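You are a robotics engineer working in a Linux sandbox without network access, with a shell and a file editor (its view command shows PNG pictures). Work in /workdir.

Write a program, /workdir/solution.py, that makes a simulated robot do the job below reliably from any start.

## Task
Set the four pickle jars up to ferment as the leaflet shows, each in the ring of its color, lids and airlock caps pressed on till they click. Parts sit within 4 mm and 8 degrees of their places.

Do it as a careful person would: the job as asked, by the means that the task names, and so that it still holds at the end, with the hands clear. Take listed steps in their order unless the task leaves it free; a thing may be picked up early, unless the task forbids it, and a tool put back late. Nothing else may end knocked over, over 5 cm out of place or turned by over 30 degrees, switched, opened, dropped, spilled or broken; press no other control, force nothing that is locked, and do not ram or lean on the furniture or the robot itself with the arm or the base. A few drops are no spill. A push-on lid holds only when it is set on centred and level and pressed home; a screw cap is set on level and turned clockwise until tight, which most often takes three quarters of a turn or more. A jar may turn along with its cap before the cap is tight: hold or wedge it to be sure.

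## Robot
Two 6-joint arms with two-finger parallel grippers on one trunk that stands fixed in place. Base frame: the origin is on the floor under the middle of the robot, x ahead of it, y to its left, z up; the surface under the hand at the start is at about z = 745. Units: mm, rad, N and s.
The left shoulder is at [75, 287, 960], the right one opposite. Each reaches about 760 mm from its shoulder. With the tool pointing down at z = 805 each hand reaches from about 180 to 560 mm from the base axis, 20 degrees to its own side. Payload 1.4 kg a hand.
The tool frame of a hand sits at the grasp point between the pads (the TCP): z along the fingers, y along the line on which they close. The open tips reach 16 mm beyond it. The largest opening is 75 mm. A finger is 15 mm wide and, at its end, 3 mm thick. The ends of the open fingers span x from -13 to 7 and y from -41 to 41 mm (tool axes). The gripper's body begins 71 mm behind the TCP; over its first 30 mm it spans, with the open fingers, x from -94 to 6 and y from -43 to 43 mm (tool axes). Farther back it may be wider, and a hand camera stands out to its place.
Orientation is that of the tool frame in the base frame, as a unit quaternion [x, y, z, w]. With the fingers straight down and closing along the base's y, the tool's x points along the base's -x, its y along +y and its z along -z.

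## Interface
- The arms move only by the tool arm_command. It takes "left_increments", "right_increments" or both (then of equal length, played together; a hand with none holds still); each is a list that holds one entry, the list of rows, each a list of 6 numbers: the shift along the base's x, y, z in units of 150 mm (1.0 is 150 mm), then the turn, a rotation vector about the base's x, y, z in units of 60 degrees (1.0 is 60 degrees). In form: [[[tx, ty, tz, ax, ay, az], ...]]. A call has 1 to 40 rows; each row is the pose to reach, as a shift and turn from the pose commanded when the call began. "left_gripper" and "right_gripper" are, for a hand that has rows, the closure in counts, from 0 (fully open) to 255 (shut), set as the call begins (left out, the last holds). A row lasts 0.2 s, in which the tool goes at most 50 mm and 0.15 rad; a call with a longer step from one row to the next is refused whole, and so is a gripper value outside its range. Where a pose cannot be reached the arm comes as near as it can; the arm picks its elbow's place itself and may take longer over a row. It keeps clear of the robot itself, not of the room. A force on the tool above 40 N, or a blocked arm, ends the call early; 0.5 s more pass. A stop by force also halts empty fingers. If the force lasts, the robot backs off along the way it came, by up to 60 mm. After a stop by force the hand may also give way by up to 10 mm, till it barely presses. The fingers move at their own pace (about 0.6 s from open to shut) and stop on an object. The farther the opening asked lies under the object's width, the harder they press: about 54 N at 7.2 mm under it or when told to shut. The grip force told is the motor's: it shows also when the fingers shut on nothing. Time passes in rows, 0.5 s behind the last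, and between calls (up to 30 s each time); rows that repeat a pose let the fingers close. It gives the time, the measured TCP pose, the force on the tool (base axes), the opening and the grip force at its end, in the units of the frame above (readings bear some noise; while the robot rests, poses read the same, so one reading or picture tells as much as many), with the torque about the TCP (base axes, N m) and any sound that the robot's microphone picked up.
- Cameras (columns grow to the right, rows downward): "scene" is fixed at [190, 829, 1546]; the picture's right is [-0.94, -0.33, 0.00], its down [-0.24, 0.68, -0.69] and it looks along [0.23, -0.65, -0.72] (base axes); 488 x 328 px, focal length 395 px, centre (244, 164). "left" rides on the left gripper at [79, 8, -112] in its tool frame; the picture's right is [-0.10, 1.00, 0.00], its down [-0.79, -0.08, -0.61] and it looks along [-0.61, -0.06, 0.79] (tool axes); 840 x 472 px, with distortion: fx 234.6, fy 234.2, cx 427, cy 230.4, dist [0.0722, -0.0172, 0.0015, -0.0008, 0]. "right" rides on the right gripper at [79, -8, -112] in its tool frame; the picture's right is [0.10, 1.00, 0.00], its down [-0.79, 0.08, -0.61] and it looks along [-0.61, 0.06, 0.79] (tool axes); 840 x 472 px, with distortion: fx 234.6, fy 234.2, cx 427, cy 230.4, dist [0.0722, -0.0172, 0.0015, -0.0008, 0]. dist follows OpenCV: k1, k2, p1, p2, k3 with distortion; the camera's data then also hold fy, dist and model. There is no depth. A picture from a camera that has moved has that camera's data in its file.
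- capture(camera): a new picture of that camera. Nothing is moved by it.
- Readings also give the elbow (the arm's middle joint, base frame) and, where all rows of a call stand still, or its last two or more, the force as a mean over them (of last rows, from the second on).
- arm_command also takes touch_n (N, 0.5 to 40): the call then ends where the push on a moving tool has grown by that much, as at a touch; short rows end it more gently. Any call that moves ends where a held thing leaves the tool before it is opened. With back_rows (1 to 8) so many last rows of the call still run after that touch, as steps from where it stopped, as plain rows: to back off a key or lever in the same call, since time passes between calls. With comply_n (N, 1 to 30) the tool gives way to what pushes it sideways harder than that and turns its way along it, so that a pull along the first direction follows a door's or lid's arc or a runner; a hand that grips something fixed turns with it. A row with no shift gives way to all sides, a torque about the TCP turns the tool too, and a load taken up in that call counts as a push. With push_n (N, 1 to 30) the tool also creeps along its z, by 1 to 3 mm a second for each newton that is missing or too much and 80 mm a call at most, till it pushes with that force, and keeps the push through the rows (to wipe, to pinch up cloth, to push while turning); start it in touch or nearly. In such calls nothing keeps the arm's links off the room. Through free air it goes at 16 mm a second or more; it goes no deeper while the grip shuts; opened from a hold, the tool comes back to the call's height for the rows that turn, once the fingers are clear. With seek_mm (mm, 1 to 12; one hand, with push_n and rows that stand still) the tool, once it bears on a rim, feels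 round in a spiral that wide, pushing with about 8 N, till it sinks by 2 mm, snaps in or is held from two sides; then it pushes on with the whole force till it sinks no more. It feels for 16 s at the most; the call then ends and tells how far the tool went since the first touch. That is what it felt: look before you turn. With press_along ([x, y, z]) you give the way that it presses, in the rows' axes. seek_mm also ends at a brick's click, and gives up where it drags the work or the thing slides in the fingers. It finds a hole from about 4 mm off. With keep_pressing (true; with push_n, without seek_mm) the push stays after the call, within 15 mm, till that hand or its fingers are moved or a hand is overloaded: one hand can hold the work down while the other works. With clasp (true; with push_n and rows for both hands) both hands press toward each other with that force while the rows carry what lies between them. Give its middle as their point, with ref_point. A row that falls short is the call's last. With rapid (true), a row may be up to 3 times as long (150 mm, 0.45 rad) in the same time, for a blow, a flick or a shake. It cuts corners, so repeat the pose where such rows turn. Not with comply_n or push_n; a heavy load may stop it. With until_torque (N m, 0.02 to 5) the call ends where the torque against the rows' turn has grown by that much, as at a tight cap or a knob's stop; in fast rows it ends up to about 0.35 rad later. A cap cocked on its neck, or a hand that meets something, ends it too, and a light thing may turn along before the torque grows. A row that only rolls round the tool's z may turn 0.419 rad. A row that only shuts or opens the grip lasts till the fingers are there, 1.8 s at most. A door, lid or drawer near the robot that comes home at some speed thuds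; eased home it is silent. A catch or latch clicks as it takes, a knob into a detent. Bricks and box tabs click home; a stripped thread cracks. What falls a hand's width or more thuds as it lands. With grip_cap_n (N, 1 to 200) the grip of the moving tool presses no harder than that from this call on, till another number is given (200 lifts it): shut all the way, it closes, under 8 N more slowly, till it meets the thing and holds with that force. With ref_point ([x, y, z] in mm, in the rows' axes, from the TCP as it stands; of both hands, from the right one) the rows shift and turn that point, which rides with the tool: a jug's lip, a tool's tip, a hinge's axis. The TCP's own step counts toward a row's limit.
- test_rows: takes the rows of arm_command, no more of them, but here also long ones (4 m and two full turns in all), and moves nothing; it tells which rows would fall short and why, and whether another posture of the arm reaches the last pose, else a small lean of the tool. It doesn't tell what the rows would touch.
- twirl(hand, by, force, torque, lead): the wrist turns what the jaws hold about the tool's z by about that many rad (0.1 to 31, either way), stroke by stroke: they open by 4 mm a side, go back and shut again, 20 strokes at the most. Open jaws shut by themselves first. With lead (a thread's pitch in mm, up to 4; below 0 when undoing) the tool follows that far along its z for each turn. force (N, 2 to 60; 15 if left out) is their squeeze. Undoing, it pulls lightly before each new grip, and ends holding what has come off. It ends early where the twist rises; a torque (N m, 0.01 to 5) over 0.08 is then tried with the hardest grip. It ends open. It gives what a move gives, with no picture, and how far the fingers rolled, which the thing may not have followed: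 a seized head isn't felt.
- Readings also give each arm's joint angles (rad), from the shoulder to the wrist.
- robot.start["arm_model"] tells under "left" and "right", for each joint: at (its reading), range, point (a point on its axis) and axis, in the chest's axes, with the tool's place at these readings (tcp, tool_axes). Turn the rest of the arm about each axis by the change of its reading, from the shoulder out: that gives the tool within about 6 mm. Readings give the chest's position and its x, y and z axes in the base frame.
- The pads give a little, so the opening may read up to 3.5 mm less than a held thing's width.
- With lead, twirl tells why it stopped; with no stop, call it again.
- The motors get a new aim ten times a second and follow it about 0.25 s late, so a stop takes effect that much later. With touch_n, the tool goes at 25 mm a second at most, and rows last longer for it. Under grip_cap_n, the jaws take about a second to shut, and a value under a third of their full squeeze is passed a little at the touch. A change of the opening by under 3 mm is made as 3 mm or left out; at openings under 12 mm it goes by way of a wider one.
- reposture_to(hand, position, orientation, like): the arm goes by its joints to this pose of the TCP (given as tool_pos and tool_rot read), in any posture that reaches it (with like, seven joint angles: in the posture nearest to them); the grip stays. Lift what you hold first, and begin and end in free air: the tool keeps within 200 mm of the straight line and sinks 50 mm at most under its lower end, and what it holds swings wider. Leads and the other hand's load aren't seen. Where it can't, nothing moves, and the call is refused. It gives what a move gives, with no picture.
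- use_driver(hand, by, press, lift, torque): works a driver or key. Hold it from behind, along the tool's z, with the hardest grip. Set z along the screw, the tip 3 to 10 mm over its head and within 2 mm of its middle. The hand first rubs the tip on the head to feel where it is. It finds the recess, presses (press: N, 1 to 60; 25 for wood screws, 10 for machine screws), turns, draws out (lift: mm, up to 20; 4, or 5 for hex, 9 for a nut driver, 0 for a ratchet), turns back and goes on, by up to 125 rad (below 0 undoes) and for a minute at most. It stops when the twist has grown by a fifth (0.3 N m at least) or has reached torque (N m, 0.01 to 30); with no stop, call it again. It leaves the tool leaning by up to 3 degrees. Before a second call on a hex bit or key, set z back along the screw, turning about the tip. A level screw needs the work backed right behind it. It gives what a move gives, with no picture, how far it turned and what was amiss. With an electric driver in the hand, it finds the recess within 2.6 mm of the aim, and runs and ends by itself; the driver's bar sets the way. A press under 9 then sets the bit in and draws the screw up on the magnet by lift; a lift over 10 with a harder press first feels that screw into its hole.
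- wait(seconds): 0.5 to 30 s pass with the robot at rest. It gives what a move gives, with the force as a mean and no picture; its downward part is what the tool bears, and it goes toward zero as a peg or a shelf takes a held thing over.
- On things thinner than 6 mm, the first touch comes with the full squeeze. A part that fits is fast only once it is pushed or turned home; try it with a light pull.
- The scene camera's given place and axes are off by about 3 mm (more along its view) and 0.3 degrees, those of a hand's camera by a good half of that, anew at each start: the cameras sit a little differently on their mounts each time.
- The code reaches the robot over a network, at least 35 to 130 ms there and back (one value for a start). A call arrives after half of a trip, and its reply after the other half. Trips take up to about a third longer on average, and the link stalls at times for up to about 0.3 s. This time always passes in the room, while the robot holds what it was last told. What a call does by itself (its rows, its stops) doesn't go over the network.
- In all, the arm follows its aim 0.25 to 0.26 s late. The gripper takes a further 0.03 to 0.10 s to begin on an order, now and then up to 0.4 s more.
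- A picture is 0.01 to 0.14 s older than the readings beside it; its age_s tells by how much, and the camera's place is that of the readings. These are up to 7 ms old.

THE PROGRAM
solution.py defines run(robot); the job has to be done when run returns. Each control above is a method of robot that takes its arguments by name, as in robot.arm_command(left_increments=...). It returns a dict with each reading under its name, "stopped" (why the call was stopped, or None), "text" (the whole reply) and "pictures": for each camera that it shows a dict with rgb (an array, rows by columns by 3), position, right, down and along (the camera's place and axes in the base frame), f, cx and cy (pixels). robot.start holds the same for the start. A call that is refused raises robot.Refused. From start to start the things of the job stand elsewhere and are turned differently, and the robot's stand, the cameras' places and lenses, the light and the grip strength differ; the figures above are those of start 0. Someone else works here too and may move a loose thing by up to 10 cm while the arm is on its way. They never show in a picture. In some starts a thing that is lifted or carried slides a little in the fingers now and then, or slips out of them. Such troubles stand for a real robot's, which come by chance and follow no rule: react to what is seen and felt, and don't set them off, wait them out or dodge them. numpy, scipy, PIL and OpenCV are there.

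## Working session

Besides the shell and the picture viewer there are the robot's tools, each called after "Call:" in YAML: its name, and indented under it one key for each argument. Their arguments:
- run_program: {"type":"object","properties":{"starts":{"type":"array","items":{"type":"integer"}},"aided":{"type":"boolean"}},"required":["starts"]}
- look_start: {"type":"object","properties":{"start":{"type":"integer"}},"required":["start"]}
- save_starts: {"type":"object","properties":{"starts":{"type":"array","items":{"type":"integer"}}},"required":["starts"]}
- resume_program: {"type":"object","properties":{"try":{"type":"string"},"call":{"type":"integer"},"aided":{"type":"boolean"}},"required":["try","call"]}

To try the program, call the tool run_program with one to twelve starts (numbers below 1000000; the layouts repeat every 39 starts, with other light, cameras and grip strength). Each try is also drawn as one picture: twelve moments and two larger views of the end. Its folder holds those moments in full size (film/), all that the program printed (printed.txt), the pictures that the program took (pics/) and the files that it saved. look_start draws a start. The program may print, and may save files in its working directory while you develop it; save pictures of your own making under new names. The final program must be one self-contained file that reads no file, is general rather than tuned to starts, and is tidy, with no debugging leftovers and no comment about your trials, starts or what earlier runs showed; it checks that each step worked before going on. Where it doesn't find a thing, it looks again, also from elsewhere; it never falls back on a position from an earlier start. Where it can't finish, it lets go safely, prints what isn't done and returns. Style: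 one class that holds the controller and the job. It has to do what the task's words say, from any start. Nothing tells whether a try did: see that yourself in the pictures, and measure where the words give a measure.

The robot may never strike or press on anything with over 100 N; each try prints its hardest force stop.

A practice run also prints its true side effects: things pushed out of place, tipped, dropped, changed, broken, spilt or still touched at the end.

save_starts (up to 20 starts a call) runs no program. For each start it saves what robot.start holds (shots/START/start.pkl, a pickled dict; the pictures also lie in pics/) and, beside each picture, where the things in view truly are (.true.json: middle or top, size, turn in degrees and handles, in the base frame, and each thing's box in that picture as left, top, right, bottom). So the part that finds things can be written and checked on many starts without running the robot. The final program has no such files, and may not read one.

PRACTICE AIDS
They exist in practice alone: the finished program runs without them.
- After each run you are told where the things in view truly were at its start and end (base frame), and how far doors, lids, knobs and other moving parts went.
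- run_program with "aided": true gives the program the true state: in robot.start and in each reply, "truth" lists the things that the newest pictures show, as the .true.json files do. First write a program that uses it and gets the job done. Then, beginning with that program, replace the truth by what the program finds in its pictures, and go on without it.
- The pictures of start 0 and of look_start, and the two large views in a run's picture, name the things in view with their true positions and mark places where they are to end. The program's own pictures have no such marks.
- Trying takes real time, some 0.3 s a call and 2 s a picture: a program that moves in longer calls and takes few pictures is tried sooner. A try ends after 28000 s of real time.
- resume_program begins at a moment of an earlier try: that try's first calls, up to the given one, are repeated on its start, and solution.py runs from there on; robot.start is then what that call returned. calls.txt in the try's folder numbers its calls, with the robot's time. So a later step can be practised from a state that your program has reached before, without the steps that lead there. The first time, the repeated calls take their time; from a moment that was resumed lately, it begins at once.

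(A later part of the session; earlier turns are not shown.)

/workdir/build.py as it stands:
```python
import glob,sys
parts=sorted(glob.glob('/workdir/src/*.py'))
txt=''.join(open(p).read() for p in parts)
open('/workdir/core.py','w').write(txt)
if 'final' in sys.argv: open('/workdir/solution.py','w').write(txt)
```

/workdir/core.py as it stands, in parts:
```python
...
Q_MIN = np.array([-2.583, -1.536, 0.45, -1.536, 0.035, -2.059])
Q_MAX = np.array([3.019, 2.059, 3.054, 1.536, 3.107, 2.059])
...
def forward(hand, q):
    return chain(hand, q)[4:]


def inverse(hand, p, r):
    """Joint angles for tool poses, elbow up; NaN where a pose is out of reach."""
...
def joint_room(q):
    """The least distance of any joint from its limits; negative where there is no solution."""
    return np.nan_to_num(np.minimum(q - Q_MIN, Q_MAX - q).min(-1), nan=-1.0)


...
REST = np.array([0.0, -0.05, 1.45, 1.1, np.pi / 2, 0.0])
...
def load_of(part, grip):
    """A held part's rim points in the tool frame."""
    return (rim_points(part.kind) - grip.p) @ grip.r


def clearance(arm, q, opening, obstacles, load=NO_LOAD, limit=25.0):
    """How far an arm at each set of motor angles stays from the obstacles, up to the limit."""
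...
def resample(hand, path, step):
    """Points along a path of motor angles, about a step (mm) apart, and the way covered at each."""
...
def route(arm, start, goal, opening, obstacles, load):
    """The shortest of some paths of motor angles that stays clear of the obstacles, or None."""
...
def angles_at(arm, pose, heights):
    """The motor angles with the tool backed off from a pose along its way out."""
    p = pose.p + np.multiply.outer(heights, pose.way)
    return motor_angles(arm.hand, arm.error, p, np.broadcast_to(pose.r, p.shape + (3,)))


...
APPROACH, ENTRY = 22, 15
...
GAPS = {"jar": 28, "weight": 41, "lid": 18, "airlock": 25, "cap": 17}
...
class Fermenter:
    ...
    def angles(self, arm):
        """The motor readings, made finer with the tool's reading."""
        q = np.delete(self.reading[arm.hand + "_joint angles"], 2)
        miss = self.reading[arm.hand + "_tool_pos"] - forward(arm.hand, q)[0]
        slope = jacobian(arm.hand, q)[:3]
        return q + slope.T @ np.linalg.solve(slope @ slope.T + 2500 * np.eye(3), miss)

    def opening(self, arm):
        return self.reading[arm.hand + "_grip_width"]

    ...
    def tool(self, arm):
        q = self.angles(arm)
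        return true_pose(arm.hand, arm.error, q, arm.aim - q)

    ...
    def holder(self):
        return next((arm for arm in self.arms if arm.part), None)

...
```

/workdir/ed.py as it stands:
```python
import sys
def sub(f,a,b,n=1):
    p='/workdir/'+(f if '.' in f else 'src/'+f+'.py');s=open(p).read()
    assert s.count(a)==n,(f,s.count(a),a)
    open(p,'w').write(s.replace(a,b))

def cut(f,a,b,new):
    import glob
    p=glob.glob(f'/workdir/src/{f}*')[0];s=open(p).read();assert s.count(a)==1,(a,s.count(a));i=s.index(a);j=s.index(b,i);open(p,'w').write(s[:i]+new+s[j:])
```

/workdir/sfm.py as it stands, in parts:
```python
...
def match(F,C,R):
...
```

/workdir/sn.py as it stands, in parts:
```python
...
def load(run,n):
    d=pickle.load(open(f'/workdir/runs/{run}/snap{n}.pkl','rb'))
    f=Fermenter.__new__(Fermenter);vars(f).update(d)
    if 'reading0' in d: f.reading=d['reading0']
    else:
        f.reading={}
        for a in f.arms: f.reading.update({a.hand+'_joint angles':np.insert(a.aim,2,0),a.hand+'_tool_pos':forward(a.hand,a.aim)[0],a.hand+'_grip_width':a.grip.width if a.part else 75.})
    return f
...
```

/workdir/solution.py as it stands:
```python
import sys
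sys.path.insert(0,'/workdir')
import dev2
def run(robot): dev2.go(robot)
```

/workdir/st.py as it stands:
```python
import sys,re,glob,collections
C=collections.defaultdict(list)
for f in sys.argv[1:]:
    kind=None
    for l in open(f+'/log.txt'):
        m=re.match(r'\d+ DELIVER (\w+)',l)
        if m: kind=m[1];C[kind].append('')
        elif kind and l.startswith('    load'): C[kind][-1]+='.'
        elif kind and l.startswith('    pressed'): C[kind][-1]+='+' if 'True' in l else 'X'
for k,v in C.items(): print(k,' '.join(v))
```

Call:
run_program:
  starts: [48,50,51,54,55,56,58,69]
  aided: true

```text
start 48: the program ran to its end; ended at 1318 s after 646 calls; force stops 0; side effects: none; picture: runs/030_start48/film.png
truly, at the start (base frame, mm): fermenting caddy middle [501.0, 21.0, 762.0], turned 178.0 degrees; cucumber pickle jar middle [632.0, 293.0, 804.0], turned -81.0 degrees; pickling weight middle [493.0, 328.0, 768.0], turned 21.0 degrees; airlock middle [527.0, -364.0, 785.0], turned -7.0 degrees; carrot pickle jar middle [540.0, 422.0, 804.0], turned -166.0 degrees; pickling weight middle [513.0, 209.0, 768.0], turned 2.0 degrees; airlock middle [685.0, -441.0, 775.0], turned 34.0 degrees; cabbage pickle jar middle [633.0, 383.0, 804.0], turned -86.0 degrees; pickling weight middle [445.0, 439.0, 765.0], turned 68.0 degrees; airlock middle [403.0, -424.0, 785.0], turned -2.0 degrees; lemon pickle jar middle [653.0, 186.0, 804.0], turned -31.0 degrees; pickling weight middle [415.0, 241.0, 768.0], turned 139.0 degrees; airlock middle [488.0, -456.0, 775.0], turned 58.0 degrees; fermenting lid middle [628.0, -216.0, 768.0], turned 143.0 degrees; airlock cap middle [375.0, -154.0, 756.0], turned 113.0 degrees; fermenting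 lid middle [601.0, -302.0, 768.0], turned -92.0 degrees
truly, at the end (base frame, mm): fermenting caddy middle [501.0, 21.0, 762.0], turned 178.0 degrees; cucumber pickle jar middle [549.0, -30.0, 809.0], turned -120.0 degrees; pickling weight middle [448.0, -28.0, 839.0], turned -20.0 degrees; airlock middle [452.0, 73.0, 886.0], turned 62.0 degrees; carrot pickle jar middle [449.0, -27.0, 809.0], turned 144.0 degrees; pickling weight middle [549.0, -31.0, 839.0], turned -17.0 degrees; airlock middle [553.0, 69.0, 886.0], turned 84.0 degrees; cabbage pickle jar middle [553.0, 69.0, 809.0], turned -116.0 degrees; pickling weight middle [452.0, 72.0, 839.0], turned -44.0 degrees; airlock middle [449.0, -27.0, 886.0], turned 78.0 degrees; lemon pickle jar middle [452.0, 73.0, 809.0], turned -52.0 degrees; pickling weight middle [553.0, 68.0, 839.0], turned 129.0 degrees; airlock middle [549.0, -29.0, 886.0], turned 110.0 degrees; fermenting lid middle [553.0, 69.0, 861.0], turned 172.0 degrees; airlock cap middle [553.0, 69.0, 913.0], turned 142.0 degrees; fermenting lid middle [549.0, -30.0, 861.0], turned -63.0 degrees
Setback: the jar does not show where it was
END [5, 5, 5, 5] calls 646 t 1318 cpu 105

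start 50: the program ran to its end; ended at 1261 s after 638 calls; force stops 0; side effects: none; picture: runs/030_start50/film.png
truly, at the start (base frame, mm): fermenting caddy middle [477.0, -81.0, 762.0], turned -89.0 degrees; cucumber pickle jar middle [585.0, 165.0, 804.0], turned 7.0 degrees; pickling weight middle [460.0, 222.0, 768.0], turned 157.0 degrees; airlock middle [566.0, -537.0, 760.0], turned 179.0 degrees; carrot pickle jar middle [488.0, 321.0, 804.0], turned 112.0 degrees; pickling weight middle [596.0, 77.0, 768.0], turned -167.0 degrees; airlock middle [642.0, -478.0, 775.0], turned -126.0 degrees; cabbage pickle jar middle [616.0, 289.0, 804.0], turned 37.0 degrees; pickling weight middle [351.0, 266.0, 768.0], turned 158.0 degrees; airlock middle [621.0, -416.0, 775.0], turned 94.0 degrees; lemon pickle jar middle [358.0, 82.0, 804.0], turned -85.0 degrees; pickling weight middle [447.0, 146.0, 768.0], turned 19.0 degrees; airlock middle [336.0, -442.0, 785.0], turned 139.0 degrees; fermenting lid middle [609.0, -298.0, 768.0], turned -75.0 degrees; airlock cap middle [343.0, -322.0, 761.0], turned -6.0 degrees; fermenting lid middle [560.0, -390.0, 768.0], turned -90.0 degrees
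truly, at the end (base frame, mm): fermenting caddy middle [477.0, -81.0, 762.0], turned -89.0 degrees; cucumber pickle jar middle [527.0, -30.0, 809.0], turned -13.0 degrees; pickling weight middle [529.0, -31.0, 839.0], turned 128.0 degrees; airlock middle [427.0, -131.0, 886.0], turned -105.0 degrees; carrot pickle jar middle [528.0, -131.0, 809.0], turned 73.0 degrees; pickling weight middle [427.0, -32.0, 839.0], turned 174.0 degrees; airlock middle [426.0, -31.0, 886.0], turned -65.0 degrees; cabbage pickle jar middle [426.0, -31.0, 809.0], turned -2.0 degrees; pickling weight middle [428.0, -131.0, 839.0], turned 118.0 degrees; airlock middle [528.0, -130.0, 886.0], turned 122.0 degrees; lemon pickle jar middle [427.0, -131.0, 809.0], turned -116.0 degrees; pickling weight middle [530.0, -130.0, 839.0], turned -11.0 degrees; airlock middle [527.0, -30.0, 886.0], turned -161.0 degrees; fermenting lid middle [528.0, -131.0, 861.0], turned -51.0 degrees; airlock cap middle [427.0, -131.0, 913.0], turned 34.0 degrees; fermenting lid middle [426.0, -31.0, 861.0], turned -50.0 degrees
END [5, 5, 5, 5] calls 638 t 1261 cpu 112

start 51: the program ran to its end; ended at 1472 s after 727 calls; force stops 0; side effects: none; picture: runs/030_start51/film.png
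truly, at the start (base frame, mm): fermenting caddy middle [420.0, -7.0, 762.0], turned 6.0 degrees; cucumber pickle jar middle [585.0, 296.0, 804.0], turned -74.0 degrees; pickling weight middle [495.0, 286.0, 768.0], turned -84.0 degrees; airlock middle [535.0, -370.0, 785.0], turned 110.0 degrees; carrot pickle jar middle [473.0, 393.0, 804.0], turned 37.0 degrees; pickling weight middle [465.0, 208.0, 768.0], turned -179.0 degrees; airlock middle [485.0, -355.0, 785.0], turned -177.0 degrees; cabbage pickle jar middle [596.0, 405.0, 804.0], turned -113.0 degrees; pickling weight middle [372.0, 372.0, 768.0], turned 71.0 degrees; airlock middle [585.0, -456.0, 775.0], turned -165.0 degrees; lemon pickle jar middle [377.0, 157.0, 804.0], turned 70.0 degrees; pickling weight middle [421.0, 272.0, 768.0], turned -118.0 degrees; airlock middle [365.0, -345.0, 770.0], turned 59.0 degrees; fermenting lid middle [609.0, -177.0, 765.0], turned -50.0 degrees; airlock cap middle [399.0, -164.0, 761.0], turned 107.0 degrees; fermenting lid middle [560.0, -290.0, 768.0], turned -90.0 degrees
truly, at the end (base frame, mm): fermenting caddy middle [420.0, -7.0, 762.0], turned 6.0 degrees; pickling weight middle [475.0, -52.0, 839.0], turned -123.0 degrees; airlock middle [466.0, 48.0, 886.0], turned 159.0 degrees; carrot pickle jar middle [465.0, 48.0, 809.0], turned 8.0 degrees; pickling weight middle [464.0, 49.0, 839.0], turned 162.0 degrees; airlock middle [365.0, 38.0, 886.0], turned -118.0 degrees; cabbage pickle jar middle [375.0, -61.0, 809.0], turned 166.0 degrees; pickling weight middle [374.0, -62.0, 839.0], turned 10.0 degrees; airlock middle [474.0, -50.0, 886.0], turned -116.0 degrees; lemon pickle jar middle [474.0, -51.0, 809.0], turned 43.0 degrees; airlock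 middle [375.0, -61.0, 886.0], turned 109.0 degrees; fermenting lid middle [375.0, -61.0, 861.0], turned -17.0 degrees; airlock cap middle [466.0, 48.0, 913.0], turned 136.0 degrees; fermenting lid middle [465.0, 48.0, 861.0], turned -50.0 degrees; airlock cap middle [474.0, -50.0, 913.0], turned -41.0 degrees; fermenting lid middle [366.0, 38.0, 861.0], turned -51.0 degrees
Setback: the jar has slipped out of the right hand
Setback: the lid does not show where it was
END [5, 5, 5, 5] calls 727 t 1472 cpu 143

start 54: the program ran to its end; ended at 1372 s after 689 calls; force stops 0; side effects: none; picture: runs/030_start54/film.png
truly, at the start (base frame, mm): fermenting caddy middle [434.0, -6.0, 762.0], turned -95.0 degrees; cucumber pickle jar middle [569.0, 280.0, 804.0], turned -77.0 degrees; pickling weight middle [449.0, 244.0, 768.0], turned 90.0 degrees; airlock middle [589.0, -353.0, 785.0], turned -146.0 degrees; carrot pickle jar middle [451.0, 431.0, 800.0], turned -82.0 degrees; pickling weight middle [376.0, 167.0, 768.0], turned -77.0 degrees; airlock middle [562.0, -451.0, 775.0], turned -155.0 degrees; cabbage pickle jar middle [583.0, 387.0, 804.0], turned -12.0 degrees; pickling weight middle [380.0, 332.0, 768.0], turned -159.0 degrees; airlock middle [458.0, -420.0, 785.0], turned 11.0 degrees; lemon pickle jar middle [552.0, 166.0, 804.0], turned 173.0 degrees; pickling weight middle [347.0, 234.0, 768.0], turned 127.0 degrees; airlock middle [430.0, -337.0, 770.0], turned 122.0 degrees; fermenting lid middle [577.0, -198.0, 768.0], turned -91.0 degrees; airlock cap middle [349.0, -191.0, 761.0], turned 95.0 degrees; fermenting lid middle [577.0, -288.0, 768.0], turned -91.0 degrees
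truly, at the end (base frame, mm): fermenting caddy middle [434.0, -6.0, 762.0], turned -95.0 degrees; cucumber pickle jar middle [489.0, 39.0, 809.0], turned -107.0 degrees; pickling weight middle [490.0, 39.0, 839.0], turned 71.0 degrees; airlock middle [389.0, 48.0, 886.0], turned -56.0 degrees; carrot pickle jar middle [480.0, -60.0, 809.0], turned -171.0 degrees; pickling weight middle [479.0, -60.0, 839.0], turned -97.0 degrees; airlock middle [489.0, 39.0, 886.0], turned -95.0 degrees; cabbage pickle jar middle [389.0, 48.0, 809.0], turned -62.0 degrees; pickling weight middle [382.0, -52.0, 839.0], turned 150.0 degrees; airlock middle [480.0, -60.0, 886.0], turned 61.0 degrees; lemon pickle jar middle [381.0, -52.0, 809.0], turned 153.0 degrees; airlock middle [381.0, -51.0, 886.0], turned 134.0 degrees; fermenting lid middle [480.0, -60.0, 861.0], turned -71.0 degrees; airlock cap middle [489.0, 39.0, 913.0], turned 126.0 degrees; fermenting lid middle [489.0, 39.0, 861.0], turned -51.0 degrees; airlock cap middle [480.0, -60.0, 913.0], turned -71.0 degrees
Setback: out of reach
Setback: the airlock has to be taken anew
END [5, 5, 5, 5] calls 689 t 1372 cpu 138

start 55: the program ran to its end; ended at 1356 s after 667 calls; force stops 0; side effects: none; picture: runs/030_start55/film.png
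truly, at the start (base frame, mm): fermenting caddy middle [490.0, 100.0, 762.0], turned -90.0 degrees; cucumber pickle jar middle [556.0, 414.0, 804.0], turned -72.0 degrees; pickling weight middle [467.0, 401.0, 768.0], turned -82.0 degrees; airlock middle [616.0, -299.0, 775.0], turned 150.0 degrees; carrot pickle jar middle [454.0, 490.0, 804.0], turned -97.0 degrees; pickling weight middle [475.0, 255.0, 765.0], turned -39.0 degrees; airlock middle [356.0, -358.0, 775.0], turned 60.0 degrees; cabbage pickle jar middle [546.0, 531.0, 804.0], turned -122.0 degrees; pickling weight middle [379.0, 460.0, 768.0], turned -173.0 degrees; airlock middle [452.0, -339.0, 760.0], turned 8.0 degrees; lemon pickle jar middle [366.0, 282.0, 804.0], turned 65.0 degrees; pickling weight middle [362.0, 389.0, 768.0], turned 86.0 degrees; airlock middle [534.0, -403.0, 760.0], turned -127.0 degrees; fermenting lid middle [560.0, -64.0, 768.0], turned 106.0 degrees; airlock cap middle [365.0, -80.0, 761.0], turned -90.0 degrees; fermenting lid middle [630.0, -203.0, 764.0], turned 113.0 degrees
truly, at the end (base frame, mm): fermenting caddy middle [490.0, 100.0, 762.0], turned -90.0 degrees; cucumber pickle jar middle [540.0, 150.0, 809.0], turned -102.0 degrees; pickling weight middle [541.0, 49.0, 839.0], turned -124.0 degrees; airlock middle [441.0, 149.0, 886.0], turned -161.0 degrees; carrot pickle jar middle [541.0, 51.0, 809.0], turned -148.0 degrees; pickling weight middle [442.0, 150.0, 839.0], turned -90.0 degrees; airlock middle [540.0, 149.0, 886.0], turned 89.0 degrees; cabbage pickle jar middle [441.0, 150.0, 809.0], turned -163.0 degrees; pickling weight middle [439.0, 50.0, 839.0], turned 128.0 degrees; airlock middle [541.0, 50.0, 886.0], turned -147.0 degrees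; lemon pickle jar middle [440.0, 50.0, 809.0], turned 35.0 degrees; pickling weight middle [539.0, 150.0, 839.0], turned 56.0 degrees; airlock middle [440.0, 50.0, 886.0], turned -17.0 degrees; fermenting lid middle [441.0, 150.0, 861.0], turned 136.0 degrees; airlock cap middle [541.0, 50.0, 913.0], turned -29.0 degrees; fermenting lid middle [440.0, 50.0, 861.0], turned 154.0 degrees
Setback: the airlock does not show where it was
END [5, 5, 5, 5] calls 667 t 1356 cpu 126

start 56: the program ran to its end; ended at 1285 s after 631 calls; force stops 0; side effects: none; picture: runs/030_start56/film.png
truly, at the start (base frame, mm): fermenting caddy middle [411.0, -40.0, 762.0], turned -94.0 degrees; cucumber pickle jar middle [489.0, 259.0, 804.0], turned -74.0 degrees; pickling weight middle [399.0, 250.0, 768.0], turned -84.0 degrees; airlock middle [591.0, -462.0, 775.0], turned -58.0 degrees; carrot pickle jar middle [376.0, 361.0, 804.0], turned -43.0 degrees; pickling weight middle [399.0, 138.0, 768.0], turned 81.0 degrees; airlock middle [426.0, -527.0, 760.0], turned 108.0 degrees; cabbage pickle jar middle [510.0, 354.0, 804.0], turned 135.0 degrees; pickling weight middle [293.0, 301.0, 768.0], turned -29.0 degrees; airlock middle [469.0, -571.0, 760.0], turned 174.0 degrees; lemon pickle jar middle [506.0, 130.0, 804.0], turned 75.0 degrees; pickling weight middle [338.0, 219.0, 768.0], turned 4.0 degrees; airlock middle [295.0, -465.0, 785.0], turned -123.0 degrees; fermenting lid middle [546.0, -252.0, 768.0], turned -60.0 degrees; airlock cap middle [329.0, -221.0, 761.0], turned -117.0 degrees; fermenting lid middle [510.0, -340.0, 768.0], turned -90.0 degrees
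truly, at the end (base frame, mm): fermenting caddy middle [411.0, -40.0, 762.0], turned -94.0 degrees; cucumber pickle jar middle [464.0, 6.0, 809.0], turned -91.0 degrees; pickling weight middle [464.0, 4.0, 839.0], turned -114.0 degrees; airlock middle [464.0, 6.0, 886.0], turned 2.0 degrees; carrot pickle jar middle [457.0, -94.0, 809.0], turned -103.0 degrees; pickling weight middle [455.0, -94.0, 839.0], turned 72.0 degrees; airlock middle [364.0, 13.0, 886.0], turned 112.0 degrees; cabbage pickle jar middle [364.0, 13.0, 809.0], turned 105.0 degrees; pickling weight middle [364.0, 14.0, 839.0], turned -48.0 degrees; airlock middle [357.0, -87.0, 886.0], turned 14.0 degrees; lemon pickle jar middle [357.0, -86.0, 809.0], turned 35.0 degrees; pickling weight middle [356.0, -87.0, 839.0], turned -27.0 degrees; airlock middle [456.0, -94.0, 886.0], turned -23.0 degrees; fermenting lid middle [364.0, 13.0, 861.0], turned -19.0 degrees; airlock cap middle [364.0, 13.0, 913.0], turned -37.0 degrees; fermenting lid middle [357.0, -86.0, 861.0], turned -40.0 degrees
Setback: the airlock does not show where it was
END [5, 5, 5, 5] calls 631 t 1285 cpu 133

start 58: the program ran to its end; ended at 1365 s after 680 calls; force stops 0; side effects: none; picture: runs/030_start58/film.png
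truly, at the start (base frame, mm): fermenting caddy middle [490.0, 50.0, 762.0], turned -90.0 degrees; cucumber pickle jar middle [570.0, 351.0, 804.0], turned -78.0 degrees; pickling weight middle [478.0, 328.0, 768.0], turned 136.0 degrees; airlock middle [631.0, -461.0, 760.0], turned 25.0 degrees; carrot pickle jar middle [453.0, 465.0, 804.0], turned -67.0 degrees; pickling weight middle [432.0, 201.0, 765.0], turned -30.0 degrees; airlock middle [482.0, -358.0, 785.0], turned -109.0 degrees; cabbage pickle jar middle [586.0, 476.0, 804.0], turned -115.0 degrees; pickling weight middle [352.0, 415.0, 768.0], turned -94.0 degrees; airlock middle [344.0, -267.0, 785.0], turned 11.0 degrees; lemon pickle jar middle [622.0, 255.0, 804.0], turned -167.0 degrees; pickling weight middle [360.0, 332.0, 768.0], turned -41.0 degrees; airlock middle [325.0, -321.0, 775.0], turned -156.0 degrees; airlock cap middle [331.0, -137.0, 761.0], turned -177.0 degrees; fermenting lid middle [560.0, -240.0, 768.0], turned -90.0 degrees; airlock cap middle [404.0, -230.0, 761.0], turned -74.0 degrees
truly, at the end (base frame, mm): fermenting caddy middle [490.0, 50.0, 762.0], turned -90.0 degrees; cucumber pickle jar middle [540.0, 100.0, 809.0], turned -98.0 degrees; pickling weight middle [539.0, 99.0, 839.0], turned 116.0 degrees; airlock middle [440.0, 1.0, 886.0], turned -15.0 degrees; carrot pickle jar middle [540.0, 1.0, 809.0], turned -117.0 degrees; pickling weight middle [442.0, 99.0, 839.0], turned -132.0 degrees; airlock middle [540.0, 100.0, 886.0], turned -80.0 degrees; cabbage pickle jar middle [441.0, 100.0, 809.0], turned -164.0 degrees; pickling weight middle [539.0, 1.0, 839.0], turned -142.0 degrees; airlock middle [540.0, 1.0, 886.0], turned 61.0 degrees; lemon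 pickle jar middle [440.0, 1.0, 809.0], turned 162.0 degrees; pickling weight middle [438.0, 2.0, 839.0], turned -83.0 degrees; airlock middle [441.0, 99.0, 886.0], turned -66.0 degrees; fermenting lid middle [440.0, 1.0, 861.0], turned 174.0 degrees; airlock cap middle [540.0, 100.0, 913.0], turned -107.0 degrees; fermenting lid middle [441.0, 100.0, 861.0], turned -51.0 degrees
END [5, 5, 5, 5] calls 680 t 1365 cpu 109

start 69: the program ran to its end; ended at 1283 s after 640 calls; force stops 0; side effects: none; picture: runs/030_start69/film.png
truly, at the start (base frame, mm): fermenting caddy middle [478.0, -45.0, 762.0], turned -89.0 degrees; cucumber pickle jar middle [558.0, 241.0, 804.0], turned -77.0 degrees; pickling weight middle [476.0, 208.0, 768.0], turned 157.0 degrees; airlock middle [401.0, -496.0, 775.0], turned 154.0 degrees; carrot pickle jar middle [464.0, 327.0, 804.0], turned -102.0 degrees; pickling weight middle [395.0, 129.0, 768.0], turned -52.0 degrees; airlock middle [639.0, -400.0, 775.0], turned -147.0 degrees; cabbage pickle jar middle [553.0, 396.0, 800.0], turned 40.0 degrees; pickling weight middle [318.0, 332.0, 766.0], turned -10.0 degrees; airlock middle [491.0, -412.0, 785.0], turned 82.0 degrees; lemon pickle jar middle [592.0, 136.0, 804.0], turned -88.0 degrees; pickling weight middle [363.0, 214.0, 768.0], turned 164.0 degrees; airlock middle [478.0, -589.0, 760.0], turned -179.0 degrees; fermenting lid middle [568.0, -268.0, 768.0], turned 100.0 degrees; airlock cap middle [355.0, -239.0, 761.0], turned -89.0 degrees; fermenting lid middle [552.0, -345.0, 768.0], turned -89.0 degrees
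truly, at the end (base frame, mm): fermenting caddy middle [479.0, -45.0, 762.0], turned -89.0 degrees; cucumber pickle jar middle [528.0, 6.0, 809.0], turned -107.0 degrees; pickling weight middle [527.0, 4.0, 839.0], turned 137.0 degrees; airlock middle [528.0, 6.0, 886.0], turned -145.0 degrees; carrot pickle jar middle [530.0, -94.0, 809.0], turned -153.0 degrees; pickling weight middle [529.0, -93.0, 839.0], turned -83.0 degrees; airlock middle [428.0, 5.0, 886.0], turned -97.0 degrees; cabbage pickle jar middle [427.0, 5.0, 809.0], turned -50.0 degrees; pickling weight middle [426.0, 5.0, 839.0], turned -101.0 degrees; airlock middle [530.0, -94.0, 886.0], turned 132.0 degrees; lemon pickle jar middle [430.0, -96.0, 809.0], turned -127.0 degrees; pickling weight middle [430.0, -98.0, 839.0], turned 134.0 degrees; airlock middle [430.0, -96.0, 886.0], turned -92.0 degrees; fermenting lid middle [528.0, 6.0, 861.0], turned 131.0 degrees; airlock cap middle [528.0, 6.0, 913.0], turned -70.0 degrees; fermenting lid middle [427.0, 5.0, 861.0], turned -37.0 degrees
END [5, 5, 5, 5] calls 640 t 1283 cpu 137
```

```bash
cd /workdir; python3 st.py runs/030_start*; for s in 48 51 54 55 56; do echo "== $s"; grep -B5 -A3 '!! Setback' runs/030_start$s/log.txt | grep -v "sits" | cut -c1-200; done
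```

```text
jar ....+ .....+ ......+ ....+ .....+ ....+ ..+ ......+ ....+ ....+ ....+ ....+ ...+ ...+ ...+ ....+ ....+ ....+ ..+ ....+ ....+ ....+ ...+ ...+ ....X...X..+ .....+ ...+ ......+ ......+ ....+ ....+ ....+
weight ..+ ..+ ..+ ....+ ...+ ..+ ....+ ......+ ...+ ....+ .....+ ....+ ...+ ..+ ...+ ...+ .....+ ...+ ...+ ..+ ....+ ......+ ..+ ....+ .....+ ....+ ....+ ..+ ..X...+ ...+ ....+ ....+
lid ..+ .... ...+ .....+ ..+ .........+ ..+ ...+ ..+ ...+ ...+ ....+ .....+ ..+ ...+ ....+ ..+ ....+ ..+ ...+ ....+ ....+ ...+ ...+ ...+ ..+ ...+ ....+ ..+ ...+ ....+ ...+ ..+
airlock ...X...+ ...+ .....+ ..+ ...+ ....+ ....+ ..X..+ ...+ ..+ ...+ ....+ ....X...+ ....+ ...+ .. ..X...+ ...+ .......X...X..+ ...+ ..+ ....+ ....+ ...+ ..+ ...+ ..+ ....+ .. ...X...X...X...+ ....X..X..X..+ ...+ ..+ .. ...+
cap ...+ ...X...+ ..+ ...+ ...+ ..+ .....+ ...+ ...+ ...+ ...+ ...+ ...X..+ ....+ ..+ ...+ ...+ ...+ ...+ ...+ ...+ ..+ ...+ ..+ ...+ ....+ ..+ ....+ ...+ ..+ ...+ ..+
== 48
294 DELIVER lid green right lean 29 drop 0 gap 6.9
    load 298 [-0.4 -0.6  0.1] 0.5deg goal [ 0.  -0.6  0. ] off [-4.4 -4.2 28.2] tilt 2.2 (76, 76, 53) ERR [1.  0.1 0.2] hv [ 0.3  0.1 -0.2]
    load 301 [ 0.5 -0.6 -0.8] 0.3deg goal [0.9 0.8 0. ] off [-0.8 -1.5 15. ] tilt 0.6 (75, 76, 53) ERR [0.1 0.6 0. ] hv [-0.4  0.  -2.2]
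    load 304 [-0.2  0.1  0.2] 0.2deg goal [ 0.  -0.8  0. ] off [ 0.6  1.6 20.7] tilt 0.3 (76, 77, 51) ERR [0.6 0.5 0.7] hv [0.8 0.6 2.6]
    load 307 [0.1 0.1 0.8] 0.3deg goal [0. 0. 0.] off [ 1.1  0.2 19.2] tilt 0.6 (76, 76, 48) ERR [-0.1  1.2  1.2] hv [0.7 0.2 0.4]
!! Setback: the jar does not show where it was
307 SURVEY 
== 51
WORLD 48 n 20 caddy [424.6  -7.6 744.6] [0, 0, 0, 0] l(473,-202,767;0|77/80) l(473,-292,768;0|73/80) l(563,-292,767;0|70/76) l(613,-179,765;16|58/79) c(368,-277,761;0|96/81) c(408,-229,761;0|95/82) c(
48 FETCH jar right [382.1 156.6 804.4] tilt 0 lean 29 w60 h60 gap 14.0 t=89 cpu=54
    sight 51 [-0.7  0.4  0.1] 0.5deg [59] hv [-0.  -0.5 -1.8]
    down miss [-0.7  1.2  0.5] F [0.9 0.3 3.4] trim [ 0.4 -7.3 -0.1 -2.7  0.7  1.6] [ 1  1  1 -1  1  1]
    EXTRA 54 {'stopped': 'stopped in row 10 (right hand): the held thing left the tool; the commanded pose is now the measured one'}
!! Setback: the jar has slipped out of the right hand
54 SURVEY 
WORLD 105 n 20 caddy [424.4  -7.5 744.6] [0, 0, 0, 0] l(473,-202,768;0|78/80) l(472,-292,768;0|74/81) l(563,-292,767;0|72/75) l(613,-180,765;16|55/79) c(367,-277,761;0|95/83) c(408,-229,761;1|94/83) c
105 FETCH jar right [381.3 150.2 804.3] tilt 0 lean 37 w60 h60 gap 14.0 t=231 cpu=66
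--
    pressed True
416 FETCH lid right [ 613.  -179.6  765.2] tilt 16 lean 45 w25 h30 gap 14.0 t=834 cpu=101
    sight 419 [-0.3  1.2  0.1] 0.3deg [78] hv [-1.6 -0.9 -3.6]
    sight 421 [0. 0. 0.] 0.0deg [19] hv [0.5 0.9 2.5]
!! Setback: the lid does not show where it was
421 SURVEY 
== 54
    down miss [-0.7  0.4 -1.2] F [0.4 3.6 2.7] trim [-0.1 -6.   5.4 -9.   0.5  4.2] [ 1  1  1 -1  1  1]
    width 29.0 grip [ 2.5  2.1 -1.6]
468 DELIVER airlock yellow left lean 13 drop 0 gap 10.7
    load 473 [-0.4 -1.3  0.9] 2.8deg goal [-0.8  1.5  0. ] off [-1.1 -2.9 43.4] tilt 2.1 (43, 84, 83) ? hv [0.1 0.8 0.5]
    load 476 [-0.7  0.6  0.4] 3.0deg goal [0.6 0.1 0. ] off [ 0.6 -1.9 23.5] tilt 3.1 (43, 76, 78) ? hv [ 0.8 -1.2 -2. ]
!! Setback: out of reach
476 SURVEY 
WORLD 494 n 20 caddy [431.7   2.7 744.9] [4, 4, 4, 3] c(425,-217,761;0|95/83) c(363,-279,761;0|96/81) c(352,-185,761;0|97/79) c(419,-300,761;0|92/81) a(399,309,1088;27|89/54)
494 PUT DOWN
    down miss [-0.5 -0.9 -0.1] F [0.7 1.9 6.2] trim [ 0.6 -4.7 -1.   0.6  3.3 -1.1] [ 1  1  1 -1  1  1]
!! Setback: the airlock has to be taken anew
499 SURVEY 
== 55
      push17 z-0.1 F [-0.4 -1.4  5.6] xy [-0.1  1.2] tilt 0.1
    pressed True
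370 FETCH airlock right [ 608.2 -314.9  775.1] tilt 0 lean 53 w30 h43 gap 14.0 t=739 cpu=85
    sight 373 [0. 0. 0.] 0.0deg [41] hv [ 0.2  0.1 -0.4]
!! Setback: the airlock does not show where it was
373 SURVEY 
== 56
      push18 z-1.2 F [1.  0.4 7.6] xy [-0.2  0.6] tilt 0.3
    pressed True
439 FETCH airlock right [ 459.  -574.4  760. ] tilt 88 lean -60 w30 h42 gap 9.2 t=866 cpu=110
    sight 442 [0. 0. 0.] 0.0deg [40] hv [ 0.7  1.1 -0.3]
!! Setback: the airlock does not show where it was
442 SURVEY 
```

View /workdir/runs/030_start51/film.png

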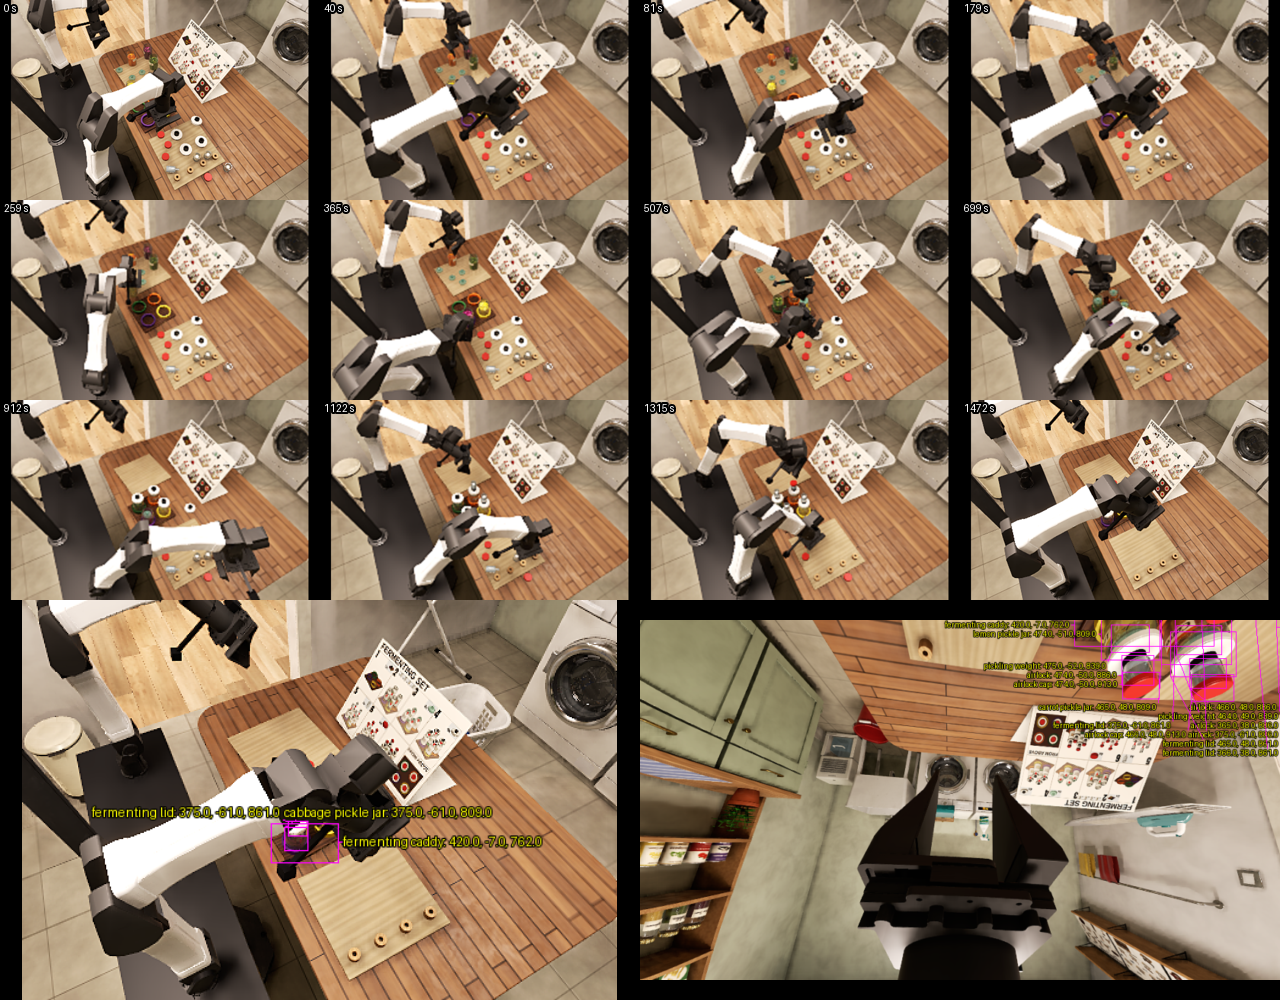

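```bash
cd /workdir; grep -A8 '^421 SURVEY' runs/030_start51/log.txt | grep WORLD | cut -c1-200; for f in runs/030_start*/log.txt; do awk -v f=$f '/DELIVER/{d=$0} /^    load/{l=$0;p=""} /push/{p=p "\n" $0} /pressed False/{print substr(f,6,11), d; print substr(l,1,170) p}' $f; done | sed 's/  */ /g' | cut -c1-170 | head -90
```

```text
WORLD 471 n 20 caddy [424.3  -7.5 744.8] [3, 3, 2, 3] c(367,-277,761;0|96/83) c(408,-229,761;2|91/82) c(402,-165,761;1|87/81) c(495,-448,751;1|91/73) a(367,-347,769;89|79/56) a(487,-357,785;0|73/58) a
030_start48 416 DELIVER airlock purple right lean 45 drop 0 gap 13.6
 load 426 [-0.1 0. 0.3] 1.6deg goal [-0. 0.2 0. ] off [-0.1 0.9 24.6] tilt 1.7 (48, 72, 72) ERR [ 0.6 -0.7 0.6] hv [ 0.6 0.6 -0.6]
 push0 z+16.4 F [10.7 7.7 2. ] xy [-0.9 1.9] tilt 0.6
 push4 z+15.5 F [10.4 6.9 0.6] xy [-1. 1.1] tilt 0.5
030_start48 559 DELIVER cap green right lean 37 drop 0 gap 7.7
 load 570 [ 0.5 0.2 -0.1] 1.3deg goal [0. 0.2 0. ] off [-0.1 0.5 17.3] tilt 1.3 (63, 65, 61) ? hv [-0.6 0.6 0.3]
 push0 z+8.9 F [11.1 7.4 3.3] xy [0.2 1. ] tilt 1.1
 push7 z+8.2 F [9.3 6.6 2.8] xy [-0.4 -0.5] tilt 1.0
030_start50 502 DELIVER airlock yellow left lean 37 drop 0 gap 14.0
 load 510 [-0.3 -0.3 -0. ] 0.6deg goal [0. 0.4 0. ] off [-0.4 -0.2 29.7] tilt 0.6 (57, 83, 81) ? hv [-0.4 0.8 4.7]
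 push0 z+18.2 F [ 8.3 -7.9 3.2] xy [ 0. -1.5] tilt 0.9
 push4 z+14.0 F [ 3.5 -2.2 -0.4] xy [-0.8 -0.4] tilt 0.7
030_start54 357 DELIVER airlock green right lean 37 drop 0 gap 12.3
 load 370 [ 0.1 -0.1 -0.2] 0.4deg goal [ 0.3 -0.1 0. ] off [ 0.1 -0.7 25.4] tilt 0.3 (57, 79, 72) ERR [-0.9 -0.5 0.4] hv [ 0.3 -0.6 0.6]
 push0 z+14.5 F [ 0.8 -0.4 3.9] xy [-0.2 1.4] tilt 0.1
 push4 z+14.9 F [4.9 2.9 5.6] xy [3.2 3.7] tilt 0.9
030_start54 543 DELIVER airlock yellow left lean 13 drop 0 gap 14.0
 load 550 [-0.1 -0.1 -0.5] 1.1deg goal [0.1 0.1 0. ] off [-0.4 0. 25.6] tilt 1.2 (47, 77, 80) ? hv [-0. -0.5 1.2]
 push0 z+15.1 F [ 9.4 -9. 4.2] xy [-0.6 -0. ] tilt 0.7
 push4 z+14.8 F [ 6.2 -4.8 1.9] xy [-0.6 0.2] tilt 0.9
030_start54 583 DELIVER cap green left lean 30 drop 0 gap 6.9
 load 593 [-0.1 0.6 -0.3] 0.6deg goal [-0.1 0.1 0. ] off [-0.1 -0.2 15.5] tilt 0.7 (75, 74, 64) ERR [-0.1 -0.1 0.5] hv [-0.1 -0.5 -1.2]
 push0 z+9.3 F [ 3.2 -0.6 7.3] xy [ 2. -2.9] tilt 0.6
 push7 z+9.3 F [ 3.6 -0.8 7.6] xy [ 2.5 -2.8] tilt 0.7
030_start55 457 DELIVER airlock orange right lean 53 drop 0 gap 11.4
 load 479 [-0.4 -0.8 -0.1] 0.6deg goal [-0. 0. 0.] off [-0.7 -0.9 24.7] tilt 0.7 (51, 72, 75) ? hv [ 0.1 -0.1 -0.1]
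 push0 z+15.0 F [ 1.1 -0.6 5.2] xy [0.9 1.8] tilt 0.6
 push4 z+14.7 F [-1.6 -2.7 3.9] xy [1. 1.7] tilt 0.6
030_start55 457 DELIVER airlock orange right lean 53 drop 0 gap 11.4
 load 491 [-0.1 -0.3 -0. ] 1.8deg goal [-0.3 0.2 0. ] off [ 0.1 1.4 26.6] tilt 1.6 (56, 74, 71) ? hv [0.2 1.4 1.6]
 push0 z+15.1 F [1.5 0.7 5.5] xy [1.5 2.4] tilt 0.9
 push4 z+14.8 F [ 1.1 -0.3 4.7] xy [2. 3.1] tilt 1.0
030_start58 56 DELIVER jar orange left lean 29 drop 0 gap 14.0
 load 69 [-0. -0.2 -0.3] 0.6deg goal [-0.2 -0.1 -0. ] off [ 0.5 -0.2 28. ] tilt 0.5 (60, 75, 74) ERR [-0.4 -0.7 0.5] hv [ 0.6 -0.4 0.2]
 push0 z+15.0 F [ 0.7 -0.1 2.7] xy [-0.1 -1. ] tilt 0.2
 push0 z+14.0 F [ 4.5 -2.3 9. ] xy [ 0.2 -0.8] tilt 0.4
030_start58 56 DELIVER jar orange left lean 29 drop 0 gap 14.0
 load 81 [ 0.1 -0.2 -0.6] 0.8deg goal [-0.1 -0.1 -0.2] off [ 0.7 -0.7 27.5] tilt 0.7 (59, 74, 72) ERR [-1. -0.4 0. ] hv [ 0.1 -1.1 -0.1]
 push0 z+15.8 F [ 2.9 -1.2 2.2] xy [-0.3 -1.3] tilt 0.5
 push0 z+14.5 F [ 2.7 -1. 9. ] xy [ 0.1 -1.6] tilt 0.6
030_start58 508 DELIVER airlock yellow right lean -43 drop 0 gap 11.4
 load 517 [-0.4 -0.3 0.7] 1.2deg goal [-0.1 0. 0. ] off [ 0. 0.8 26.2] tilt 0.7 (62, 59, 67) ERR [ 0.3 -0.4 4.2] hv [0.5 1. 0.5]
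 push0 z+12.6 F [ 0.5 -1.3 4.1] xy [ 0.3 -0.2] tilt 0.1
 push0 z+4.1 F [ 2.7 -1.8 5.6] xy [-0.3 1.2] tilt 0.5
 push8 z+3.9 F [ 3.5 -1.8 5.6] xy [-0.3 0.9] tilt 0.6
 push18 z+3.8 F [ 1.3 -3.3 5.2] xy [-0.3 0.8] tilt 0.8
030_start58 508 DELIVER airlock yellow right lean -43 drop 0 gap 11.4
 load 531 [ 0.5 -0.1 -0.2] 0.4deg goal [ 0.2 -0.1 0. ] off [ 0.1 0.7 26.6] tilt 0.3 (66, 59, 67) ERR [ 0.1 -0.2 3.6] hv [-0. 0.3 1.8]
 push0 z+18.4 F [ 2.5 -1.8 6.4] xy [0.1 1.3] tilt 0.2
 push4 z+14.8 F [ 1.1 -1.1 3.7] xy [0.2 1.3] tilt 0.1
030_start58 508 DELIVER airlock yellow right lean -43 drop 0 gap 11.4
 load 543 [-0.3 0.7 -0.3] 0.3deg goal [-0.3 0.5 0. ] off [-0.2 1.1 24.2] tilt 0.2 (65, 61, 63) ERR [0.8 0. 4.2] hv [ 0.1 0. -0.5]
 push0 z+18.9 F [ 0.3 -1.5 6.5] xy [-0.6 1.4] tilt 0.1
 push4 z+18.7 F [-0.7 -2.7 5.5] xy [-0.5 1.5] tilt 0.2
030_start69 181 DELIVER weight orange right lean 21 drop 7 gap 3.5
 load 188 [-0.4 -0.4 0.8] 1.4deg goal [-0.3 0.3 0. ] off [ 0.2 0. 44.1] tilt 1.3 (62, 68, 61) ERR [-0. 0.2 0.1] hv [0.1 0.6 2.3]
 push0 z+37.9 F [10.3 3.3 0.9] xy [2.4 2. ] tilt 1.6
 push2 z+31.1 F [8.9 4.5 0.8] xy [0.3 1. ] tilt 1.3
030_start69 403 DELIVER airlock green right lean 37 drop 0 gap 12.9
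 load 416 [ 0. -0.3 -0. ] 0.5deg goal [-0.3 -0.3 0. ] off [ 0.5 0.8 27.8] tilt 0.5 (55, 79, 76) ERR [ 0.3 -0.1 -2.2] hv [-0.1 0.9 2.8]
 push0 z+17.4 F [10.1 5.9 1.5] xy [0.5 2. ] tilt 0.8
 push4 z+13.8 F [6.8 3.2 0.1] xy [-1.8 0.9] tilt 0.3
030_start69 403 DELIVER airlock green right lean 37 drop 0 gap 12.9
 load 425 [-0.7 0.2 0.6] 0.4deg goal [-0.2 -0.3 0. ] off [-0.7 -0.3 26.2] tilt 0.3 (54, 80, 79) ERR [ 0.2 -0.4 -0.8] hv [ 1. -0.6 0.6]
 push0 z+14.8 F [10.8 5.8 1.5] xy [-0.7 0.2] tilt 0.6
 push4 z+13.6 F [ 6.7 3. -0.5] xy [-0.8 0.3] tilt 0.5
030_start69 403 DELIVER airlock green right lean 37 drop 0 gap 12.9
 load 434 [ 0.2 -0.2 -0.4] 0.6deg goal [-0.7 -0.5 0. ] off [ 1. 1.8 24.7] tilt 0.7 (53, 79, 73) ERR [-0. 0.2 -1.3] hv [-1. 0.5 0.1]
 push0 z+15.4 F [11.4 6.7 2.4] xy [0.8 2.8] tilt 0.5
 push4 z+14.7 F [10.9 6.7 2.7] xy [1.2 1.8] tilt 0.6
```

```bash
cd /workdir; cat > t63.py <<'E'
# carry paths: rise above the higher end, retreat toward the robot
from sn import *
import glob,re,core,collections
S=collections.defaultdict(list)
for run in [r[5:] for r in sorted(glob.glob('runs/030_start*'))][::int(sys.argv[1])]:
    seen=set()
    for l in open(f'runs/{run}/log.txt'):
        m=re.match(r'(\d+) DELIVER (\w+) (\w+)',l)
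        if not m or (m[2],m[3]) in seen: continue
        seen.add((m[2],m[3]));f=load(run,m[1]);a=f.holder()
        if f.tool(a)[0][2]>960: continue
        plan=f.plan(f.goal(m[2],m[3]),False)
        if not plan or plan.meeting: continue
        goal=angles_at(a,plan.place,GAPS[m[2]]-plan.place.drop+APPROACH);t=time.time()
        ob=[t for t in f.things if t is not a.part]+f.fixtures+f.grounds
        path=route(a,f.angles(a),goal,f.opening(a),ob,load_of(a.part,a.grip));t=time.time()-t
        q,way=resample(a.hand,path,5);p=forward(a.hand,q)[0]
        S[m[2]].append([p[:,2].max()-p[[0,-1],2].max(),p[[0,-1],0].min()-p[:,0].min(),way[-1],clearance(a,q[8:-8],f.opening(a),ob,load_of(a.part,a.grip)).min() if len(q)>16 else 25,t])
for k,v in S.items(): v=np.array(v);print(k,len(v),'mean',v.mean(0),'max',v.max(0),'minclear',v[:,3].min().round())
E
export OMP_NUM_THREADS=1; python3 t63.py 1
cat > /tmp/e.py <<'E'
from ed import sub,cut
cut('60_plan','def route(','    ends = clearance','''def route(arm, start, goal, opening, obstacles, load):
    """The shortest of some paths of motor angles that stays clear of the obstacles, or None.

    A load is carried low and away from the table's near edge where that can be done.
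    """
    def raised(q, by):
        return np.clip(q + by * np.array([0, -1, 0, 1, 0, 0]), Q_MIN + 0.05, Q_MAX - 0.05)

    def cost(track):
        p = forward(arm.hand, track[1])[0] * [-1, 0, 1]
        return track[2][-1] + (6 * (p.max(0) - p[[0, -1]].max(0)).sum() if len(load) else 0)

    rises, random = (0, 0.07, 0.15, 0.25, 0.4, 0.6), np.random.default_rng(0)
    paths = [[start, raised(start, a), raised(goal, b), goal] for a in rises for b in rises]
    paths += [[start, raised(start, a), REST + random.normal(0, 0.3, 6) * [1.5, 1, 1, 1, 1, 1], raised(goal, b), goal]
              for a, b in random.choice(rises, (60, 2))]
    for height in np.linspace(0, 1, 100)**2 * 110 if len(load) else []:
        p, r = forward(arm.hand, start + np.outer(random.uniform([0, 0.5], [0.5, 1]), goal - start))
        p[:, 2] = np.minimum(p[:, 2], forward(arm.hand, np.array([start, goal]))[0][:, 2].max())
        paths.append([start, *inverse(arm.hand, p + random.normal([0, 0, height], [45, 45, 0]), r), goal])
    tracks = [(path, *resample(arm.hand, path, 14)) for path in paths if joint_room(np.array(path[1:-1])).min() > 0.03]
''')
sub('60_plan','key=lambda track: track[2][-1]):','key=cost):')
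E
PYTHONPATH=. python3 /tmp/e.py; python3 build.py; python3 t63.py 1
```

```text
jar 32 mean [ 52.69  21.03 453.88  24.93   0.06] max [111.28  90.54 695.68  25.     0.12] minclear 23.0
weight 32 mean [ 15.56   7.51 384.93  24.94   0.04] max [ 31.11  26.27 691.75  25.     0.06] minclear 24.0
lid 32 mean [ 25.33  10.08 351.94  24.95   0.05] max [ 64.04  25.8  485.86  25.     0.07] minclear 24.0
airlock 30 mean [ 19.75   8.99 588.17  24.96   0.05] max [  96.98   84.77 1314.74   25.      0.16] minclear 24.0
cap 32 mean [ 35.91  13.95 452.39  24.94   0.08] max [213.49  56.99 786.83  25.     0.74] minclear 24.0
jar 32 mean [ 17.39   8.66 386.42  24.92   0.15] max [107.14  62.47 682.33  25.     0.53] minclear 24.0
weight 32 mean [  2.37   1.11 352.09  24.7    0.1 ] max [ 31.11  14.8  635.03  25.     0.18] minclear 20.0
lid 32 mean [  3.19   0.   310.92  24.7    0.14] max [ 20.94   0.   431.98  25.     0.25] minclear 23.0
airlock 30 mean [  1.92   0.98 546.51  24.95   0.15] max [  52.17   21.19 1245.37   25.      0.68] minclear 24.0
cap 32 mean [  7.72   1.84 391.36  24.92   0.16] max [213.49  56.99 785.18  25.     0.91] minclear 24.0
```

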